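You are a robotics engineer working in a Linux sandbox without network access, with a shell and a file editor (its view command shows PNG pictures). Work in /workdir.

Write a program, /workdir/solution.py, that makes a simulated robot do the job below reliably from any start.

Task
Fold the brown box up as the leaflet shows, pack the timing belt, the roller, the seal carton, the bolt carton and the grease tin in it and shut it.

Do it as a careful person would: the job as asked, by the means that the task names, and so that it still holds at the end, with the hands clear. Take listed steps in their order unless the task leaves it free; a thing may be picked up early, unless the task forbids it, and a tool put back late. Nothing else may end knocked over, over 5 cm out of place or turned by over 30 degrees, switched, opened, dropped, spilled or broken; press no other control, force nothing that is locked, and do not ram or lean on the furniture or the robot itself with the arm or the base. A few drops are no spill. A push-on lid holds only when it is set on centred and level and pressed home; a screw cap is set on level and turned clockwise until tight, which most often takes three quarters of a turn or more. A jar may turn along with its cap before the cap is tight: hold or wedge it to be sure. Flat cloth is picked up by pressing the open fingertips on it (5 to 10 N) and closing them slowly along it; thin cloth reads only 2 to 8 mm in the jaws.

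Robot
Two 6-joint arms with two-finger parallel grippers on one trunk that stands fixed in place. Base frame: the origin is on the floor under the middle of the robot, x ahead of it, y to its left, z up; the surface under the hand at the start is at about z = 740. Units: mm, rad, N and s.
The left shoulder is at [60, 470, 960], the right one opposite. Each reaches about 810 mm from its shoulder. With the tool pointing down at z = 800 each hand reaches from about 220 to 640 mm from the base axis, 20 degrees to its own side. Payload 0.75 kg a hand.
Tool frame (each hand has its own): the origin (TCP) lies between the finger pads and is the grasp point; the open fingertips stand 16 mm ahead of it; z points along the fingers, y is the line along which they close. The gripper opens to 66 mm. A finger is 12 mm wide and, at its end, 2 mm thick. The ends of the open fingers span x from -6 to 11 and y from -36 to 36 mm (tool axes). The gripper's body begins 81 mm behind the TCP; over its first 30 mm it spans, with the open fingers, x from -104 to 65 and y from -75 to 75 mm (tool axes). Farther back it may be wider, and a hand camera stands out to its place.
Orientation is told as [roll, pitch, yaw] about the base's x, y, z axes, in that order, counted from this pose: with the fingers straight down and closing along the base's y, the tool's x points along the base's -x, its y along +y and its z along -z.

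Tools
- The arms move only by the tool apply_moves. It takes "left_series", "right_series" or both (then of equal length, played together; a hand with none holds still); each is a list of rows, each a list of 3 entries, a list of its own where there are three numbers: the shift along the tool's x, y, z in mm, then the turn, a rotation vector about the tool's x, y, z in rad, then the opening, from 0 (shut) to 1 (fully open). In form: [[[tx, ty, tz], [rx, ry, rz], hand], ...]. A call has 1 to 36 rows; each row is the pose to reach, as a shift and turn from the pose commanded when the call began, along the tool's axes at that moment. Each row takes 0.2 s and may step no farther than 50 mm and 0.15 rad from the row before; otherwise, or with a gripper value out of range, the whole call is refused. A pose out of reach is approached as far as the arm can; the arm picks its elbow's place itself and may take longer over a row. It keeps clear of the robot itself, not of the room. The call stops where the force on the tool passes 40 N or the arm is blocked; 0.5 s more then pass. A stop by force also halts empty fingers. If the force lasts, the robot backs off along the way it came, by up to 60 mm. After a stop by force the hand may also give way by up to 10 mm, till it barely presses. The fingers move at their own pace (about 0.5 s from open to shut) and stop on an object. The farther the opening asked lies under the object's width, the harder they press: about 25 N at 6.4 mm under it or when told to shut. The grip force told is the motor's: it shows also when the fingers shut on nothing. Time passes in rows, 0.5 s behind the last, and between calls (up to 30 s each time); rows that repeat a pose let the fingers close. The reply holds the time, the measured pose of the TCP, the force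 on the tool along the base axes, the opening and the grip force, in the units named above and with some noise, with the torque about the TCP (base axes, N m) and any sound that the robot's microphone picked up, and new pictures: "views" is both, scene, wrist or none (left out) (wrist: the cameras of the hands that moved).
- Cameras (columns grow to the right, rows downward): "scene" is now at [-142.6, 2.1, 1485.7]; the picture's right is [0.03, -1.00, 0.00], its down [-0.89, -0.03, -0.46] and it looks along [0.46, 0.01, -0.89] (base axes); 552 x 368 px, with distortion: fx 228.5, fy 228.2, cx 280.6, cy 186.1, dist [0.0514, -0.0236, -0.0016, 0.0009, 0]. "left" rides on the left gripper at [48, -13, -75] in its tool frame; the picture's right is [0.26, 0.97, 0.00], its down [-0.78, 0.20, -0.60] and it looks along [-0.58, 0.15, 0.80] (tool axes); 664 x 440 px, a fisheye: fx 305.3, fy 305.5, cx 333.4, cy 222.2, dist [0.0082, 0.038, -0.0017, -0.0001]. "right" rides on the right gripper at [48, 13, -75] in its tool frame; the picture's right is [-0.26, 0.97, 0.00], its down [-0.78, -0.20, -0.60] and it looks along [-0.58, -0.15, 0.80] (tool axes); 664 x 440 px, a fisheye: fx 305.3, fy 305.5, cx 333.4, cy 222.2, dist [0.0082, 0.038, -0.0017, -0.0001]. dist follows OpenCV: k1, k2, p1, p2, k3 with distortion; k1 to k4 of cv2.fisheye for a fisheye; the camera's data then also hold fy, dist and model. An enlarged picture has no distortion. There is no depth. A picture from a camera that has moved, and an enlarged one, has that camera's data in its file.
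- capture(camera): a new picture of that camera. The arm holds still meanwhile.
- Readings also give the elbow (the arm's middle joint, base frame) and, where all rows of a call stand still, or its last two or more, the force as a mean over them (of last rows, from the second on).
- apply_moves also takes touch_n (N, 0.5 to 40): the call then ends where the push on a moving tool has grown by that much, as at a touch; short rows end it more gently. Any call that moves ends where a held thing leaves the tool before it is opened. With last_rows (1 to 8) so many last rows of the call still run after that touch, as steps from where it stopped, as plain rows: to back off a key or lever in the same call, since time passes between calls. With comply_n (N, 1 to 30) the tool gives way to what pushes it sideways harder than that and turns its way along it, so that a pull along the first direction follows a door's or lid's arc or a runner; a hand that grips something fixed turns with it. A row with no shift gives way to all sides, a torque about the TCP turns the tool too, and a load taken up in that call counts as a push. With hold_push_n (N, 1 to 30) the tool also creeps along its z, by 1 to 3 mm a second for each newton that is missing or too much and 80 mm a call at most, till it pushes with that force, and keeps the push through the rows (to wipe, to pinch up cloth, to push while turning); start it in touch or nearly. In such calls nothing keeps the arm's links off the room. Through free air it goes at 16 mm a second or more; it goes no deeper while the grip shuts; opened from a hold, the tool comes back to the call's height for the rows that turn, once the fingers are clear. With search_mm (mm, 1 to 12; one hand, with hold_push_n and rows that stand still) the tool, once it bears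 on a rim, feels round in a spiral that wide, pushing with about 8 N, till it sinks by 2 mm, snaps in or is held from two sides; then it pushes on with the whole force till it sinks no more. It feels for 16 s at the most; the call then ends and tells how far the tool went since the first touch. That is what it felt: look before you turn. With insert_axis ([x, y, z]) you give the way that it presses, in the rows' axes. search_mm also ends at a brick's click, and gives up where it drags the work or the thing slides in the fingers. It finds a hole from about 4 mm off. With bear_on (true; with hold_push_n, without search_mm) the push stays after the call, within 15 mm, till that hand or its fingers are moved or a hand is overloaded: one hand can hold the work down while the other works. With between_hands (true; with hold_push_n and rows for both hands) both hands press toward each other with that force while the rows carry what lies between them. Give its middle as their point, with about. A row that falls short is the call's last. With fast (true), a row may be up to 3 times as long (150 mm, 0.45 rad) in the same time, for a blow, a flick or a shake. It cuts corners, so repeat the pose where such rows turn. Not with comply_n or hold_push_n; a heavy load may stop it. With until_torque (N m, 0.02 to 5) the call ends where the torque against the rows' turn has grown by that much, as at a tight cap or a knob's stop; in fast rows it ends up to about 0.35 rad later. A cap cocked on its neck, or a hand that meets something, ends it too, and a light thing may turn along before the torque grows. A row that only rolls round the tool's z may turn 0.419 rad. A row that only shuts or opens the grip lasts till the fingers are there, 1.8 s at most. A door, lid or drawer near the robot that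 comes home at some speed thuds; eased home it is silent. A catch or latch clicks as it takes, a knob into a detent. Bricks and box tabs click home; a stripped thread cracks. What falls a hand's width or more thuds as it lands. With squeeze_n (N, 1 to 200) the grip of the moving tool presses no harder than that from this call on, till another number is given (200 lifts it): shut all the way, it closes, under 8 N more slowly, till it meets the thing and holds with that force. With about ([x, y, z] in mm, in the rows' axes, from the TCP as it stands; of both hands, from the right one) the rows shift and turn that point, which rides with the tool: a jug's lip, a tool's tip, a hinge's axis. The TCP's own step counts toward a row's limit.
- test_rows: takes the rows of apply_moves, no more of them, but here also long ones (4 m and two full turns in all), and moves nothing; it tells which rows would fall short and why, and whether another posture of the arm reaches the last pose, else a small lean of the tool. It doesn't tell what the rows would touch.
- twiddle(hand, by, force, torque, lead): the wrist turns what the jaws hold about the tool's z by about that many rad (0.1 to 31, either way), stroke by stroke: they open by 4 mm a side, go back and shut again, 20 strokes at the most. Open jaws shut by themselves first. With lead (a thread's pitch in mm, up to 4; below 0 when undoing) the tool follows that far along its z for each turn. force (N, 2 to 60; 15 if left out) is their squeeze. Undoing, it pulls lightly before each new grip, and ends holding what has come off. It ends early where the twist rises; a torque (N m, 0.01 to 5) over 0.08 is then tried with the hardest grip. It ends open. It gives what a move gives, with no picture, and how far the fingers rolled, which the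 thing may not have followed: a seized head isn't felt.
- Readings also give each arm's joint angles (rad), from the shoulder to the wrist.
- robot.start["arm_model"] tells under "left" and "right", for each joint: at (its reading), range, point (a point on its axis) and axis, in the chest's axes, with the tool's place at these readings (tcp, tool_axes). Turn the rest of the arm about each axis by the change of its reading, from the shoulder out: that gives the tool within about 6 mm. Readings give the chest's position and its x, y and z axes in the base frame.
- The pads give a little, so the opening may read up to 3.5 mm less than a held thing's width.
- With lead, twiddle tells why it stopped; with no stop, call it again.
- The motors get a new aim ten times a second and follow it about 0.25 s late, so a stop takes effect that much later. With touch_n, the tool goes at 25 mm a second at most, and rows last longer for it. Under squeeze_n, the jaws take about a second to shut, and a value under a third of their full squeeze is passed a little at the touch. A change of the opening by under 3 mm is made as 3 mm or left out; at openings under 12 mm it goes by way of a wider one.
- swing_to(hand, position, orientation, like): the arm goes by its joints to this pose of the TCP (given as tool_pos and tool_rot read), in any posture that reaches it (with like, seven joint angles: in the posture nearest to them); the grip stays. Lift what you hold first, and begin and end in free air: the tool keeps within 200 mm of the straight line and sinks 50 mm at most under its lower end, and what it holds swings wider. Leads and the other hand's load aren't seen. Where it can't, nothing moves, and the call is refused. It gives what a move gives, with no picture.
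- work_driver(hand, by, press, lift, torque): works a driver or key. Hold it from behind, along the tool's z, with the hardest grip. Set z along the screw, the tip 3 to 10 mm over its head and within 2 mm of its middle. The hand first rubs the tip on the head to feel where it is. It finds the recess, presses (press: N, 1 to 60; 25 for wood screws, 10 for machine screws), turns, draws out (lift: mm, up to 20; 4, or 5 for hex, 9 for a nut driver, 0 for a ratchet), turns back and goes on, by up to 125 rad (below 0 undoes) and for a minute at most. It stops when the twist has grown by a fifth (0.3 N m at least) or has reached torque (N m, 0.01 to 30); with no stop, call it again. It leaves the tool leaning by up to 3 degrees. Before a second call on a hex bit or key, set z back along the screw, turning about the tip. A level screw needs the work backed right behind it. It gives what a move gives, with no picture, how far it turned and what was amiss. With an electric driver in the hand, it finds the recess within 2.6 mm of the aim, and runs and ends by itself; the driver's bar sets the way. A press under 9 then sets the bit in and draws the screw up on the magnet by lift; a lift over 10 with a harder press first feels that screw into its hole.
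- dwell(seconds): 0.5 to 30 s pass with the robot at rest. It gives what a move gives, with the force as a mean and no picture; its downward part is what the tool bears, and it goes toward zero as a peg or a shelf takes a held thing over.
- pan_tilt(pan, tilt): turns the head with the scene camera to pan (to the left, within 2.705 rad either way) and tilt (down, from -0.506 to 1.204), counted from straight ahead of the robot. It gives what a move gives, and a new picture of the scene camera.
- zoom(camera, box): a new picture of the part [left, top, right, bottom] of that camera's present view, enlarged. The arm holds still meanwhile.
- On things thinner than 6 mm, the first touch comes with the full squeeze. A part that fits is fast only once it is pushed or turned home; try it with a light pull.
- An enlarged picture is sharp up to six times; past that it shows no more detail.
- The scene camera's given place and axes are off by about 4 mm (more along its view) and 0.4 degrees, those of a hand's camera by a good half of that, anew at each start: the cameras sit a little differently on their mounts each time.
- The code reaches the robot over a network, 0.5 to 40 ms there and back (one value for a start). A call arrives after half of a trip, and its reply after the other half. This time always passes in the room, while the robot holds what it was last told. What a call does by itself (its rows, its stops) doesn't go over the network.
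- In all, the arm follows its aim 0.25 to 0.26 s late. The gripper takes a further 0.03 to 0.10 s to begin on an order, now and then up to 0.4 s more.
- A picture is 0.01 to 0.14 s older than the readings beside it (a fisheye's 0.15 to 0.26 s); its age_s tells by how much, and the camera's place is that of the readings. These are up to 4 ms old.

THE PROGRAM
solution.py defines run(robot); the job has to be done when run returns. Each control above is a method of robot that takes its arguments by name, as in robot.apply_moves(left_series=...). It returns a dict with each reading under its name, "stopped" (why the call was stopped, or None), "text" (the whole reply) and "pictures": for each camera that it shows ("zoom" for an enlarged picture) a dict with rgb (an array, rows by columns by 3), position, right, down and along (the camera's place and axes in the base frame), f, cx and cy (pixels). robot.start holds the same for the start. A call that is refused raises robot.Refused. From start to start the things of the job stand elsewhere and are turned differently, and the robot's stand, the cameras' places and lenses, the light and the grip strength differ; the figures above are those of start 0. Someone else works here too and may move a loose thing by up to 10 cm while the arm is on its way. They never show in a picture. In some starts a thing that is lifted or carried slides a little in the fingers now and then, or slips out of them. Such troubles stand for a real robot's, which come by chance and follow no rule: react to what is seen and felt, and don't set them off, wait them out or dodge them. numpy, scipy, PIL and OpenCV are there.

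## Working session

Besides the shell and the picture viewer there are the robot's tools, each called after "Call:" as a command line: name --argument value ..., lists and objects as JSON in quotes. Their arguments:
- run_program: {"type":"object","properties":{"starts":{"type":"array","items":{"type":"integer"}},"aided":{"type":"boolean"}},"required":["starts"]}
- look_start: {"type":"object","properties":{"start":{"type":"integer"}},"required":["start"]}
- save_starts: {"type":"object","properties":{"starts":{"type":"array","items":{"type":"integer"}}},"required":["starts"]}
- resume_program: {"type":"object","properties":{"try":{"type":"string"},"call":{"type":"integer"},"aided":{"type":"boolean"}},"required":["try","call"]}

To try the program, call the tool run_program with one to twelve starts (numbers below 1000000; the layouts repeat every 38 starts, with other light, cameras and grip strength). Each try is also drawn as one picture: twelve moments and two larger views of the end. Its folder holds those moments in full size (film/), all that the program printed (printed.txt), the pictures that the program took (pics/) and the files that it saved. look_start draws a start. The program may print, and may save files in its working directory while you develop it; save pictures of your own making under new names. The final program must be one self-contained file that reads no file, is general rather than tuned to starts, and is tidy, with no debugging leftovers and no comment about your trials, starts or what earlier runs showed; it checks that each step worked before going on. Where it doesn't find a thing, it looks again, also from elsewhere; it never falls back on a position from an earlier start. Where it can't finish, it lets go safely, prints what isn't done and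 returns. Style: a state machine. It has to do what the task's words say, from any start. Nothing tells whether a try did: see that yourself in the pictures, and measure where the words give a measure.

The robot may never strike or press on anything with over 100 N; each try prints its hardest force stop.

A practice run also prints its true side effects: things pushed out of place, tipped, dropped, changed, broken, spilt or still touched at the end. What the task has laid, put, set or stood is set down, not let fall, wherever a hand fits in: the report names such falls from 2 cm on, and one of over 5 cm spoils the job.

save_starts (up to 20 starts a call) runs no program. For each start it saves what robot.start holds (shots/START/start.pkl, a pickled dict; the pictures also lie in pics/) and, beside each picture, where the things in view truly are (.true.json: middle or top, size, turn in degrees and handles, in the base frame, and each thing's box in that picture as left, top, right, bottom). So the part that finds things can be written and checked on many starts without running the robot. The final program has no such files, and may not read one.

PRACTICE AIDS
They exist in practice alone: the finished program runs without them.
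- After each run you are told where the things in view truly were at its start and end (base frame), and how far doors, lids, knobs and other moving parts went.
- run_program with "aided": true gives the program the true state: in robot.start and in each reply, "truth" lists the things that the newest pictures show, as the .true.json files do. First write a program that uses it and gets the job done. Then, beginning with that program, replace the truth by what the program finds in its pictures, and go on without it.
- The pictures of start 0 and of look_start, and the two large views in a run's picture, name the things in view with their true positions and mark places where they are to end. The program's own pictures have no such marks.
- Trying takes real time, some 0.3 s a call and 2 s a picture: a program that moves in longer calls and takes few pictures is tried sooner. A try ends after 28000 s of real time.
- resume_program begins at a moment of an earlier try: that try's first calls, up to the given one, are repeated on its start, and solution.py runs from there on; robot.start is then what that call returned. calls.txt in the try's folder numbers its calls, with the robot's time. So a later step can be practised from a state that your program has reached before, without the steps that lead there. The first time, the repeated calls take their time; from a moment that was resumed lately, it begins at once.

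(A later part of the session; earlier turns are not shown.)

```bash
cd /workdir && ls && wc -l solution.py src/*.py && cat dev/build.sh && cat dev/sum.sh
```

```text
dev
pics
runs
shots
solution.py
src
src_bak_131
src_bak_139
src_bak_145
src_bak_149
src_bak_152
start0
  2184 solution.py
   302 src/p1_model.py
   325 src/p2_arms.py
   377 src/p3_vision.py
   159 src/p4_bench.py
   721 src/p5_skills.py
   298 src/p6_job.py
  4366 total
cd /workdir; for f in src/p*.py; do python3 -c "import sys; print(open(sys.argv[1]).read().rstrip()+'\n\n')" $f; done | python3 -c "import sys; print(sys.stdin.read().rstrip())" > solution.py
if [ "$1" != final ]; then cat dev/dbg.py >> solution.py; [ -n "$1" ] && echo "$1" >> solution.py; fi
python3 -c "import runpy; runpy.run_path('solution.py')"
for d in /workdir/runs/$1_start*; do echo "--- $(basename $d)"; grep -E "^Failed|^Not done|^The box|NOTE.*stopped|^final|Traceback|Error" $d/printed.txt | cut -c1-170; done
```

```bash
cd /workdir && sed -n 1,330p solution.py
```

```text
"""Fold a die-cut box with two arms, pack five parts into it and shut it.

Lengths are in mm and forces in N; hinge angles and leans are in degrees, joint angles and yaws in rad.
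The box frame has its origin on the table under the middle of the box floor, with Y toward the lid.
"Far" and "near" are the box's +X and -X sides.
"""
from collections import Counter, namedtuple
from functools import partial
from itertools import product

import cv2
import numpy as np
from scipy.ndimage import gaussian_filter1d
from scipy.spatial.transform import Rotation

TABLE = 740.0
ZERO = np.zeros(3)
EX, EY, UP = np.eye(3)


class Trouble(Exception):
    """A step did not work; the state machine clears the hands and tries it again."""


# ------------------------------------------------------------------------------------------- geometry

def unit(v):
    return np.asarray(v, float) / np.linalg.norm(v)


def rotation(vector):
    return cv2.Rodrigues(np.array(vector, float))[0]


def rotation_vector(matrix):
    return cv2.Rodrigues(np.array(matrix, float))[0].ravel()


def roll(a):
    c, s = np.cos(a), np.sin(a)
    return np.array([[1, 0, 0], [0, c, -s], [0, s, c]])


def pitch(a):
    c, s = np.cos(a), np.sin(a)
    return np.array([[c, 0, s], [0, 1, 0], [-s, 0, c]])


def yaw(a):
    c, s = np.cos(a), np.sin(a)
    return np.array([[c, -s, 0], [s, c, 0], [0, 0, 1]])


def heading(degrees):
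    return np.array([np.cos(np.radians(degrees)), np.sin(np.radians(degrees))])


def tool_axes(closing, lean=ZERO):
    """Axes of a hand that points down and closes along `closing`, its wrist tilted by the vector `lean`."""
    y = unit(closing)
    return rotation(np.cross(UP, np.radians(lean))) @ np.column_stack([np.cross(y, -UP), y, -UP])


def grid(low, high, step):
    """Points on the table, x by y."""
    x, y = np.meshgrid(np.arange(low[0], high[0], step), np.arange(low[1], high[1], step), indexing='ij')
    return np.dstack([x, y, np.full(x.shape, TABLE)])


def hull(points):
    """The corners of the convex hull of plane points, counter-clockwise, as indices."""
    return cv2.convexHull(np.asarray(points, np.float32), returnPoints=False).ravel()


def outward(polygon):
    side = np.roll(polygon, -1, 0) - polygon
    return np.c_[side[:, 1], -side[:, 0]] / np.maximum(np.linalg.norm(side, axis=1), 1e-9)[:, None]


def outside(polygon, points):
    """How far points lie beyond the sides of a convex polygon (negative inside)."""
    normals = outward(polygon)
    return (points @ normals.T - (normals * polygon).sum(1)).max(-1)


def gap(a, b):
    """The distance between two convex polygons (negative if they overlap)."""
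    return max((q @ outward(p).T - (outward(p) * p).sum(1)).min(0).max() for p, q in ((a, b), (b, a)))


Solid = namedtuple('Solid', 'centre axes half')


def block(low, high, axes=np.eye(3), origin=ZERO):
    low, high = np.array(low, float), np.array(high, float)
    return Solid(origin + axes @ (low + high) / 2, axes, (high - low) / 2)


def estimate(residuals, spread, tolerance, start):
    """Parameters that bring the residuals toward zero, outliers aside; `spread` is how large each may be."""
    x = np.array(start, float)
    for _ in range(3):
        now = residuals(x)
        slope = np.column_stack([(residuals(x + step / 1000) - now) * 1000 for step in np.diag(spread)])
        weighted = slope.T * 0.2 / (tolerance ** 2 + now ** 2)
        x -= spread * np.linalg.solve(weighted @ slope + np.eye(len(x)), weighted @ now + x / spread)
    return x


def climb(score, start, steps):
    """The nearest peak of a score, by trial steps that are halved twice."""
    x, best = np.array(start, float), score(start)
    for size in (1, 0.5, 0.25):
        for _ in range(12):
            trials = [x + sign * size * step for step in np.diag(steps) if step.any() for sign in (1, -1)]
            scores = [score(trial) for trial in trials]
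            if max(scores) <= best:
                break
            x, best = trials[np.argmax(scores)], max(scores)
    return x


class Solids:
    """A set of oriented blocks that tells its distance from spheres."""

    def __init__(self, solids):
        self.centres, self.axes, self.halves = (np.array(v) for v in zip(*solids))

    def distance(self, spheres):
        beyond = np.abs((spheres[:, :3] - self.centres[:, None]) @ self.axes) - self.halves[:, None]
        distance = np.linalg.norm(np.maximum(beyond, 0), axis=2) + np.minimum(beyond.max(2), 0)
        return (distance - spheres[:, 3]).min()


def sphere_gap(a, b):
    return (np.linalg.norm(a[:, None, :3] - b[:, :3], axis=2) - a[:, 3:] - b[:, 3]).min()


# ------------------------------------------------------------------------------------------- the things

CARD = 3.0
WALL, WALL_TOP, INNER_WALL, LID, FLAP = 48.1, 6.7, 45.9, 173.0, 40.0
HALF_X, HALF_Y, EAR_Y, WING_X = 101.5, 91.6, 88.2, 97.0
SIDES = {'far': 1, 'near': -1}
FRONT, BACK = ('front wall', 'wall top', 'inner wall'), ('back wall', 'lid')

Panel = namedtuple('Panel', 'parent hinge axis corners')


def make_panels():
    """The blank lying flat, parents first. A positive angle lifts a panel toward its parent's inner face."""
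    panels = {}

    def add(name, parent, hinge, away, outline):
        corners = np.array([(x, y, z) for z in (0, CARD) for x, y in outline], float)
        panels[name] = Panel(parent, np.r_[hinge, CARD / 2], np.cross(away, UP), corners)

    def across(*half):
        return [(s * x, y) for x, y in half for s in (1, -1)]

    add('floor', None, (0, 0), EX, across((HALF_X, -HALF_Y), (HALF_X, HALF_Y)))
    add('front wall', 'floor', (0, -HALF_Y), -EY, across((103, -HALF_Y), (103, -139.7)))
    add('wall top', 'front wall', (0, -139.7), -EY, across((99, -139.7), (99, -146.4)))
    add('inner wall', 'wall top', (0, -146.4), -EY, across((98.7, -146.4), (95.8, -192.3)))
    add('back wall', 'floor', (0, HALF_Y), EY, across((HALF_X, HALF_Y), (HALF_X, 139.7)))
    add('lid', 'back wall', (0, 139.7), EY, across((WING_X, 139.7), (WING_X, 312.7)))
    add('flap', 'lid', (0, 312.7), EY, across((93, 312.7), (81, 352.7)))
    for end, s in SIDES.items():
        def mirrored(*outline):
            return [(s * x, y) for x, y in outline]

        add(f'{end} tab', 'inner wall', (0, -192.3), -EY,
            mirrored((38.5, -192.3), (40.5, -195.3), (71.5, -195.3), (73.5, -192.3)))
        add(f'{end} side', 'floor', (s * HALF_X, 0), s * EX,
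            mirrored((HALF_X, -EAR_Y), (149.6, -EAR_Y), (149.6, EAR_Y), (HALF_X, EAR_Y)))
        add(f'{end} front ear', f'{end} side', (0, -EAR_Y), -EY,
            mirrored((104.5, -EAR_Y), (104.5, -148.2), (137.5, -148.2), (147.6, -128.2), (147.6, -EAR_Y)))
        add(f'{end} back ear', f'{end} side', (0, EAR_Y), EY,
            mirrored((104.5, EAR_Y), (104.5, 143.2), (138, 143.2), (147.6, 123.2), (147.6, EAR_Y)))
        add(f'{end} wing', 'lid', (s * WING_X, 0), s * EX,
            mirrored((WING_X, 146), (104, 147.5), (113, 153), (122, 163), (130, 175.5), (137, 189), (137, 290.5),
                     (WING_X, 306)))
    return panels


PANELS = make_panels()


def spring_back(angle):
    """Where a crease comes to rest after it was bent this far."""
    return max(0.0, 0.65 * (angle - 15))


def spring(angle, farthest=0.0):
    """How far (rad) a crease at `angle` is strained, once it has been bent as far as `farthest`."""
    return max(0.0, np.radians(angle - max(0.0, 0.68 * (max(farthest, angle) - 15))))


class Box:
    """Where the box stands and how each crease is bent."""

    def __init__(self, x, y, turn, angles=None):
        self.place = np.array([x, y, turn], float)
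        self.angles = dict(angles or dict.fromkeys(PANELS, 0.0))

    @property
    def axes(self):
        return yaw(self.place[2])

    @property
    def origin(self):
        return np.r_[self.place[:2], TABLE]

    def at(self, *point):
        return self.origin + self.axes @ np.array(point, float)

    def local(self, point):
        return (point - self.origin) @ self.axes

    def tool(self, closing, lean=ZERO):
        return self.axes @ tool_axes(closing, lean)

    def changed(self, by=ZERO, angles=()):
        return Box(*(self.place + by), {**self.angles, **dict(angles)})

    def frames(self):
        """For each panel the turn and shift that take its flat coordinates to the base frame."""
        frames = {None: (self.axes, self.origin)}
        for name, panel in PANELS.items():
            axes, shift = frames[panel.parent]
            bend = rotation(panel.axis * np.radians(self.angles[name]))
            frames[name] = axes @ bend, shift + axes @ (panel.hinge - bend @ panel.hinge)
        del frames[None]
        return frames

    def corners(self):
        return [PANELS[name].corners @ axes.T + shift for name, (axes, shift) in self.frames().items()]

    def solids(self):
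        return [block(PANELS[name].corners.min(0), PANELS[name].corners.max(0), *frame)
                for name, frame in self.frames().items()]


# size: length, width, height; slot: its place in the box; closing: the box axis along which it is held there
Kind = namedtuple('Kind', 'size shape slot closing')
KINDS = {
    'timing belt': Kind((137, 43, 26), 'oval', (-52, 7), EX),
    'roller': Kind((50, 50, 27), 'round', (63, -29), EY),
    'seal carton': Kind((50, 50, 22), 'square', (4, 38), EY),
    'bolt carton': Kind((62, 36, 24), 'oblong', (3, -31), EX),
    'grease tin': Kind((44, 44, 24), 'round', (62, 38), EY),
}
UPRIGHT, ON_SIDE, ON_END = range(3)
STANCES = np.eye(3), roll(np.pi / 2), roll(np.pi / 2) @ yaw(np.pi / 2)


def prism(shape, length, width, bottom, top):
    if shape in ('square', 'oblong'):
        flat = np.array([(1, 1), (-1, 1), (-1, -1), (1, -1)]) * (length / 2, width / 2)
    else:
        flat = heading(np.arange(7.5, 360, 15)).T * width / 2
        flat[:, 0] += np.sign(flat[:, 0]) * (length - width) / 2
    return np.array([(x, y, z) for z in (bottom, top) for x, y in flat])


class Item:
    """A part to be packed: the middle of its underside, the yaw of its length, and how it stands."""

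    def __init__(self, name, foot, turn=0.0, stance=UPRIGHT):
        self.name, self.kind = name, KINDS[name]
        self.foot, self.turn, self.stance = np.array(foot, float), turn, stance
        self.size = np.abs(STANCES[stance] @ self.kind.size)

    @property
    def tipped(self):
        return self.stance != UPRIGHT

    def moved(self, step):
        return Item(self.name, self.foot + step, self.turn, self.stance)

    def at(self, points):
        """Where points of the item are, given as they lie when it stands upright at the origin."""
        middle = self.foot + self.size[2] / 2 * UP
        return middle + (points - self.kind.size[2] / 2 * UP) @ (yaw(self.turn) @ STANCES[self.stance]).T

    def corners(self, margin=0):
        length, width, height = self.kind.size
        return self.at(prism(self.kind.shape, length + 2 * margin, width + 2 * margin, 0, height))

    def outline(self, margin=0):
        flat = np.unique(self.corners(margin)[:, :2].round(2), axis=0)
        return flat[hull(flat)]

    def solid(self):
        length, width, height = self.size
        return block((-length / 2, -width / 2, 0), (length / 2, width / 2, height), yaw(self.turn), self.foot)

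    def spheres(self):
        length, width, height = self.size
        return np.array([np.r_[self.foot + yaw(self.turn) @ (x, y, height / 2), 15]
                         for x in np.linspace(12 - length / 2, length / 2 - 12, 2 + int(length / 60))
                         for y in (12 - width / 2, width / 2 - 12)])


# ------------------------------------------------------------------------------------------- the arms

UPPER_ARM, ELBOW_BEND, FOREARM, WRIST = np.hypot(59.55, 300), np.arctan2(59.55, 300), 300.0, 200.0
JOINT_LOW = np.array([-3.03, -1.79, 0.25, -3.0, 0.03, -3.0])
JOINT_HIGH = np.array([3.03, 1.2, 3.08, 3.0, 2.15, 3.0])
COMPLIANCE = np.array([15, 3.3, 3.8, 11, 4.5, 80]) * 1e-3     # rad per N m
LAG_UP = np.array([2, 6, 6, 2, 1, 3]) * 1e-3                  # how far a joint stays behind its aim, rising
LAG_DOWN = np.array([-2, -19, -6, -2, -6, -2]) * 1e-3         # and falling
WEIGHT = np.array([0, 7.5, 7.5, 7.5, 0, 0])                   # N at the hand under which a joint sags
FINGERS_DOWN = np.diag([-1.0, 1.0, -1.0])
OPEN = 66.0
PLATFORM_EDGE, PLATFORM_TOP = 185.0, 813.0
OWN_BODY = [block((-400, -700, 600), (PLATFORM_EDGE, 700, PLATFORM_TOP)),
            block((0, 410, 800), (120, 530, 1000)), block((0, -530, 800), (120, -410, 1000))]

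HAND_SPHERES = np.array([(-2, y, -83, 21) for y in (-57, -29, 0, 29, 57)]
                        + [(x, 0, -113, 28) for x in (-10, -40, -68, -92)]
                        + [(50, 0, -80, 24), (0, 0, -150, 38), (0, 0, -195, 42)], float)
FINGER_SPHERES = np.array([(-14, 14, -48, 15), (10, 14, -48, 15), (0, 9, -24, 14), (2, 6, -5, 9), (3, 2, 10, 6)], float)

# A pose on a straight way: a fingertip's place, the tool's axes, the opening, the force to exert, the rows to take.
Way = namedtuple('Way', 'tip axes opening push rows', defaults=(ZERO, None))
# One row: the true joint angles wanted, the lag and push allowed for, the opening, the joint angles to ask for.
Row = namedtuple('Row', 'joints lag push opening order')
```

```bash
cd /workdir && sed -n 330,680p solution.py
```

```text
def fingertip(opening, finger=0):
    """The tip of the finger on the tool's +y or -y side (1, -1), or the point between both (0)."""
    return np.array([3.4, finger * opening / 2, 16.0])


class Arm:
    """One soft arm, steered by its true pose: the joints' zero errors, friction and give are allowed for."""

    def __init__(self, body, name):
        self.body, self.name = body, name
        self.sign = 1.0 if name == 'right' else -1.0
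        self.shoulder = np.array([60.0, -self.sign * 470, 960.0])
        self.offsets = np.zeros(6)
        self.load = np.zeros((0, 4))
        self.sent, self.adrift = self.reading(), True
        self.row = Row(self.joints(), (LAG_UP + LAG_DOWN) / 2, ZERO, self.width, None)

    # ---- kinematics

    def forward(self, q):
        """The tool's place and axes, the elbow and the wrist."""
        swing = yaw(self.sign * q[0])
        elbow = self.shoulder + swing @ pitch(q[1] + ELBOW_BEND)[:, 2] * UPPER_ARM
        forearm = swing @ pitch(q[1] + q[2])
        wrist = elbow + forearm[:, 2] * FOREARM
        axes = forearm @ yaw(self.sign * q[3]) @ pitch(q[4]) @ yaw(self.sign * q[5])
        return wrist + axes[:, 2] * WRIST, axes, elbow, wrist

    def inverse(self, place, axes):
        wrist = place - axes[:, 2] * WRIST - self.shoulder
        cosine = np.clip((wrist @ wrist - UPPER_ARM ** 2 - FOREARM ** 2) / (2 * UPPER_ARM * FOREARM), -1, 1)
        bend, swing = np.arccos(cosine), np.arctan2(wrist[1], wrist[0])
        lift = (np.arctan2(np.hypot(*wrist[:2]), wrist[2])
                - np.arctan2(FOREARM * np.sin(bend), UPPER_ARM + FOREARM * cosine))
        m = (yaw(swing) @ pitch(lift + bend)).T @ axes
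        return np.array([self.sign * swing, lift - ELBOW_BEND, bend + ELBOW_BEND,
                         self.sign * np.arctan2(m[1, 2], m[0, 2]), np.arccos(np.clip(m[2, 2], -1, 1)),
                         self.sign * np.arctan2(m[2, 1], -m[2, 0])])

    def solve(self, way, finger=0):
        q = self.inverse(way.tip - way.axes @ fingertip(way.opening, finger), way.axes)
        return q if np.all((q > JOINT_LOW) & (q < JOINT_HIGH)) else None

    def jacobian(self, q):
        place, axes, elbow, wrist = self.forward(q)
        swing = yaw(self.sign * q[0])
        forearm = swing @ pitch(q[1] + q[2])
        joint_axes = np.array([self.sign * UP, swing[:, 1], swing[:, 1], self.sign * forearm[:, 2],
                               (forearm @ yaw(self.sign * q[3]))[:, 1], self.sign * axes[:, 2]])
        levers = place - np.array([self.shoulder, self.shoulder, elbow, wrist, wrist, wrist])
        return np.c_[np.cross(joint_axes, levers) / 1000, joint_axes].T

    def spheres(self, q=None, opening=None):
        """Spheres (x, y, z, radius) that cover the hand, what it carries and the arm."""
        place, axes, elbow, wrist = self.forward(self.row.joints if q is None else q)
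        finger = FINGER_SPHERES + (0, (self.row.opening if opening is None else opening) / 2, 0, 0)
        hand = np.vstack([finger, finger * (1, -1, 1, 1), HAND_SPHERES, self.load])
        hand[:, :3] = hand[:, :3] @ axes.T + place
        links = np.vstack([np.linspace(wrist, elbow, 7)[1:], np.linspace(elbow, self.shoulder, 7)[1:4]])
        return np.vstack([hand, np.c_[links, np.full(len(links), 38)]])

    # ---- readings

    @property
    def other(self):
        return self.body.left if self is self.body.right else self.body.right

    @property
    def width(self):
        return min(OPEN, self.body.last[f'{self.name}_grip_width'])

    @property
    def force(self):
        return np.array(self.body.last.get(f'{self.name}_mean force', self.body.last[f'{self.name}_ft_force']))

    @property
    def axes(self):
        return self.forward(self.row.joints)[1]

    def reading(self):
        about_x, about_y, about_z = self.body.last[f'{self.name}_tool_rot']
        return (np.array(self.body.last[f'{self.name}_tool_pos'], float),
                yaw(about_z) @ pitch(about_y) @ roll(about_x) @ FINGERS_DOWN)

    def joints(self):
        q = np.delete(self.body.last[f'{self.name}_joint angles'], 2)
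        (place, axes), (rough_place, rough_axes) = self.reading(), self.forward(q)[:2]
        j = self.jacobian(q)
        error = np.r_[(place - rough_place) / 1000, rotation_vector(axes @ rough_axes.T)]
        return q + np.linalg.solve(j.T @ j + 1e-4 * np.eye(6), j.T @ error) + self.offsets

    def tip(self, finger=0):
        place, axes = self.forward(self.joints())[:2]
        return place + axes @ fingertip(self.width, finger)

    def miss(self):
        """How far the hand is from where it is meant to be."""
        return np.linalg.norm(self.forward(self.joints())[0] - self.forward(self.row.joints)[0])

    def set_offsets(self, offsets):
        self.row = self.row._replace(joints=self.row.joints + offsets - self.offsets)
        self.offsets = offsets

    # ---- planning

    def aim(self, q, lag, wrench=np.zeros(6)):
        """The joint angles to ask for, so that the arm comes to rest at `q` while it exerts this force and torque."""
        j = self.jacobian(q)
        return q - self.offsets + lag + COMPLIANCE * (j.T @ wrench + WEIGHT * j[2])

    def line(self, ways, finger=0, step=25, turn=0.1):
        """Rows that take a fingertip straight from pose to pose."""
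        q, lag, push, opening, _ = self.row
        place, axes = self.forward(q)[:2]
        tip, rows = place + axes @ fingertip(opening, finger), []
        for way in ways:
            spin = rotation_vector(axes.T @ way.axes)
            count = way.rows or int(np.ceil(max(
                1, np.linalg.norm(way.tip - tip) / step, np.linalg.norm(spin) / turn,
                np.linalg.norm(way.push - push) / 6, abs(finger * (way.opening - opening)) / 6)))
            for u in np.arange(1, count + 1) / count:
                now = Way(tip + u * (way.tip - tip), axes @ rotation(u * spin),
                          opening + u * (way.opening - opening), push + u * (way.push - push))
                goal = self.solve(now, finger)
                if goal is None or np.abs(goal - q).max() > 1.5:
                    raise Trouble(f'a pose is out of the {self.name} hand\'s reach')
                lag, q = np.clip(lag + 4 * (goal - q), LAG_DOWN, LAG_UP), goal
                lever = now.axes @ fingertip(now.opening, finger) / 1000
                order = self.aim(q, lag, np.r_[now.push, np.cross(lever, now.push)])
                rows.append(Row(q, lag, now.push, now.opening, order))
            tip, axes, opening, push = way[:4]
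        return rows

    def clearance(self, q, opening, solids):
        spheres = self.spheres(q, opening)
        return min(solids.distance(spheres), sphere_gap(spheres, self.other.spheres()))

    def ease(self, ways, solids, finger=0, room=20):
        """How far a run of poses keeps from the joints' limits and from obstacles: 1 is ample, 0 is not at all."""
        limits, free, before = 1.0, 1.0, None
        for way in ways:
            q = self.solve(way, finger)
            if q is None or (before is not None and np.abs(q - before).max() > 2):
                return -9.0
            limits = min(limits, min(*(q - JOINT_LOW), *(JOINT_HIGH - q), q[2] - JOINT_LOW[2] - 0.15) / 0.3)
            free, before = min(free, self.clearance(q, way.opening, solids) / room), q
        return 0.9 * min(limits, free) + 0.1 * max(limits, free)

    def between(self, a, b, fine=1):
        stride = np.linalg.norm(self.forward(a)[0] - self.forward(b)[0])
        return np.linspace(a, b, 1 + int(np.ceil(fine * max(1, np.abs(b - a).sum() / 0.2, stride / 35))))[1:]

    def route(self, goal, opening, solids, margin):
        """Joint angles to pass on a free way to `goal`, found by growing a tree from each end."""
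        start, random = self.row.joints, np.random.default_rng(0)
        ends = [(q, self.clearance(q, opening, solids)) for q in (start, goal)]

        def free(a, b):
            return all(self.clearance(q, opening, solids)
                       > min(margin, *(room - 2 + 20 * np.abs(q - end)[:3].sum() for end, room in ends))
                       for q in random.permutation(self.between(a, b, 2)))

        if free(start, goal):
            return [goal]
        trees = [[start]], [[goal]]
        for n in range(500):
            spread = min(1.0, 0.15 + n / 120)
            q = start + np.clip(random.uniform(-0.3, 1.3), 0, 1) * (goal - start)
            q = q + spread * random.normal((-0.1, -0.3, 0, 0, 0, 0), (0.25, 0.2, 0.25, 0.3, 0.3, 0.4))
            q = np.clip(q, JOINT_LOW + 0.12, JOINT_HIGH - 0.05)
            if self.clearance(q, opening, solids) < margin / 2:
                continue
            joined = []
            for tree in trees:
                nearest = min(tree, key=lambda path: np.abs(path[-1] - q) @ (3, 3, 3, 1, 1, 0.5))
                branch = next((path for path in (tree[0], nearest) if free(path[-1], q)), None)
                if branch:
                    tree.append(branch + [q])
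                    joined.append(tree[-1])
            if len(joined) == 2:
                return joined[0][1:] + joined[1][-2::-1]
        raise Trouble(f'no free way for the {self.name} hand')

    # ---- moving

    def move(self, *ways, finger=0, step=25, turn=0.1, **options):
        if not self.body.play({self: self.line(ways, finger, step, turn)}, **options):
            self.body.play({self: self.line(ways[-1:], finger, step, turn)}, **options)

    def shift(self, by, opening=None, push=ZERO, rows=None, **options):
        """Move from where the hand truly is, keeping its orientation."""
        opening = self.row.opening if opening is None else opening
        self.move(Way(self.tip() + by, self.axes, opening, push, rows), **options)

    def anchor(self):
        """Rows count from the commanded pose, which is known only roughly at first and after a stop: set it outright."""
        place, axes = self.sent
        self.adrift = False
        self.body.last = self.body.robot.swing_to(
            hand=self.name, position=place.tolist(), like=list(self.body.last[f'{self.name}_joint angles']),
            orientation=Rotation.from_matrix(axes @ FINGERS_DOWN).as_euler('xyz').tolist())
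        if self.body.last['stopped']:
            self.body.halted([self])

    def travel(self, way, solids, finger=0, margin=15):
        """Go to a pose through free air."""
        goal = self.solve(way, finger)
        if goal is None:
            raise Trouble(f'a pose is out of the {self.name} hand\'s reach')
        if self.adrift:
            self.anchor()
        q, rows = self.row.joints, []
        for corner in self.route(goal, self.width if len(self.load) else way.opening, solids, margin):
            lag = np.clip(self.row.lag + 4 * (corner - q), LAG_DOWN, LAG_UP)
            rows += [Row(p, lag, ZERO, way.opening, self.aim(p, lag)) for p in [*self.between(q, corner), corner]]
            q = corner
        self.body.play({self: rows})

    def wait(self, seconds, **options):
        self.body.play({self: [self.row._replace(order=None)] * max(1, round(seconds / 0.2))}, **options)

    def descend(self, way, levels, finger=0):
        """Go down toward a pose by stages, taking up the arm's error on the way; returns the pose to ask for."""
        bias = np.zeros(3)
        for stage, level in enumerate(levels):
            self.move(way._replace(tip=way.tip + level * UP + bias), finger=finger, step=10)
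            error = way.tip + level * UP - self.tip(finger)
            if stage and error[2] < -9:
                raise Trouble(f'the {self.name} hand came down on something')
            bias += 0.8 * error
        return way._replace(tip=way.tip + bias)

    def bear(self, way, force, finger=0):
        """Come down on something and push until the motors report this force; returns the push that this takes."""
        push = way.push - 0.6 * force * UP
        self.move(way._replace(push=push), way._replace(push=push, rows=3), finger=finger, step=5)
        push = push - np.clip(force - self.force[2], 0, 0.6 * force) * UP
        self.move(way._replace(push=push), finger=finger)
        return push


class Body:
    """Both arms and the link to the robot."""

    def __init__(self, robot):
        self.robot, self.last, self.clicks = robot, robot.start, 0
        self.left, self.right = self.arms = Arm(self, 'left'), Arm(self, 'right')

    def play(self, plans, **options):
        """Run rows on one arm or both. False: card slid out of the fingers. Any other stop raises Trouble."""
        series = {arm: self.fill(arm, rows) for arm, rows in plans.items()}
        length = max(map(len, series.values()))
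        for first in range(0, length, 36):
            part = {arm: (steps + steps[-1:] * length)[first:min(first + 36, length)] for arm, steps in series.items()}
            for arm, steps in part.items():
                start, axes = arm.sent
                options[f'{arm.name}_series'] = [
                    [(axes.T @ (place - start)).tolist(), rotation_vector(axes.T @ turned).tolist(),
                     float(np.clip(row.opening / OPEN, 0, 1))] for (place, turned), row in steps]
            self.last = self.robot.apply_moves(**options)
            short = 'out of reach' in self.last['text']
            for arm, steps in part.items():
                arm.sent, arm.row = steps[-1]
                arm.adrift |= short
            self.clicks += sum(line.count('click') for line in self.last['text'].split('\n') if 'heard' in line)
            if self.last['stopped'] or short and any(arm.miss() > 8 for arm in part):
                return self.halted(series)
        return True

    @staticmethod
    def fill(arm, rows):
        """The tool poses to ask for, with more of them wherever a row would be too long."""
        (place, axes), steps = arm.sent, []
        for row in rows:
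            goal, goal_axes = (place, axes) if row.order is None else arm.forward(row.order)[:2]
            spin = rotation_vector(axes.T @ goal_axes)
            count = 1 + int(max(np.linalg.norm(goal - place) / 48, np.linalg.norm(spin) / 0.145))
            steps += [((place + u * (goal - place), axes @ rotation(u * spin)), row)
                      for u in np.arange(1, count + 1) / count]
            place, axes = goal, goal_axes
        return steps

    def halted(self, moving):
        """After a stop the robot counts from where the hands are, so a hand that was pressing is told again."""
        stopped, slipped = self.last['stopped'], 'held thing' in self.last['text']
        pressing = {arm: [arm.row._replace(order=arm.inverse(*arm.sent))] * 2 for arm in self.arms if arm not in moving}
        for arm in self.arms if stopped else moving:
            arm.sent, arm.adrift = arm.reading(), True
            if arm in moving or not slipped:
                arm.row = arm.row._replace(joints=arm.joints(), push=ZERO)
        if not slipped:
            raise Trouble(f'a move was stopped: {stopped or "out of reach"}')
        if pressing and not self.play(pressing):
            self.play(pressing)
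        if any(len(arm.load) for arm in moving):
            raise Trouble('a part slipped out of the fingers')
        return False


# ------------------------------------------------------------------------------------------- pictures

# Where the open fingers stand in the right hand's picture, in rad from its middle; the left one is mirrored.
OWN_FINGERS = ([(-0.35, -0.22), (-0.25, -0.11), (-0.36, 0.8), (-1.2, 0.8), (-1.2, 0.09), (-0.79, 0.08)],
               [(0.26, -0.38), (1.2, -0.35), (1.2, 0.8), (0.73, 0.8), (0.26, -0.22)])

Edges = namedtuple('Edges', 'panels flat normals pixels')


def tints(colours):
    """Lightness, and red over blue and red over green as shares of it. The table reads 1, 0, 0."""
    red, green, blue = np.moveaxis(colours, -1, 0)
    light = (red + green + blue) / 3 + 0.01
    return light, (red - blue) / light, (red - green) / light


def is_card(light, warm, red):
    return (light > 0.4) & (warm > 0.22) & (warm < 0.95) & (red > 0.15 * warm) & (red < 0.7 * warm)


def is_table(light, warm, red):
    return (light > 0.55) & (light < 1.5) & (abs(warm) < 0.13) & (abs(red) < 0.1)


def is_paper(light, warm, red):
    return (light > 1.35) & (abs(warm) < 0.25) & (abs(red) < 0.12)


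def is_black(light, warm, red):
    return (light < 0.5) & (abs(warm) * light < 0.08)


def is_green(light, warm, red):
    return (light > 0.3) & (red < -0.10) & (red < warm - 0.02)


def is_red(light, warm, red):
    return (light > 0.3) & (red > 0.5) & (red > 0.75 * warm)


def is_yellow(light, warm, red):
    return (light > 0.5) & (warm - 2 * red > 0.27) & (warm > 0.33) & (red > -0.15)


# The part of an item that is told by its colour, and the colour of a band round it.
Mark = namedtuple('Mark', 'test corners label', defaults=(None,))
MARKS = {
    'timing belt': Mark(is_black, prism('oval', 137, 43, 0, 26), is_paper),
    'roller': Mark(is_green, prism('round', 35, 35, 26, 27)),
    'seal carton': Mark(is_red, prism('square', 50, 50, 0, 22)),
    'bolt carton': Mark(is_yellow, prism('oblong', 62, 36, 0, 24)),
```

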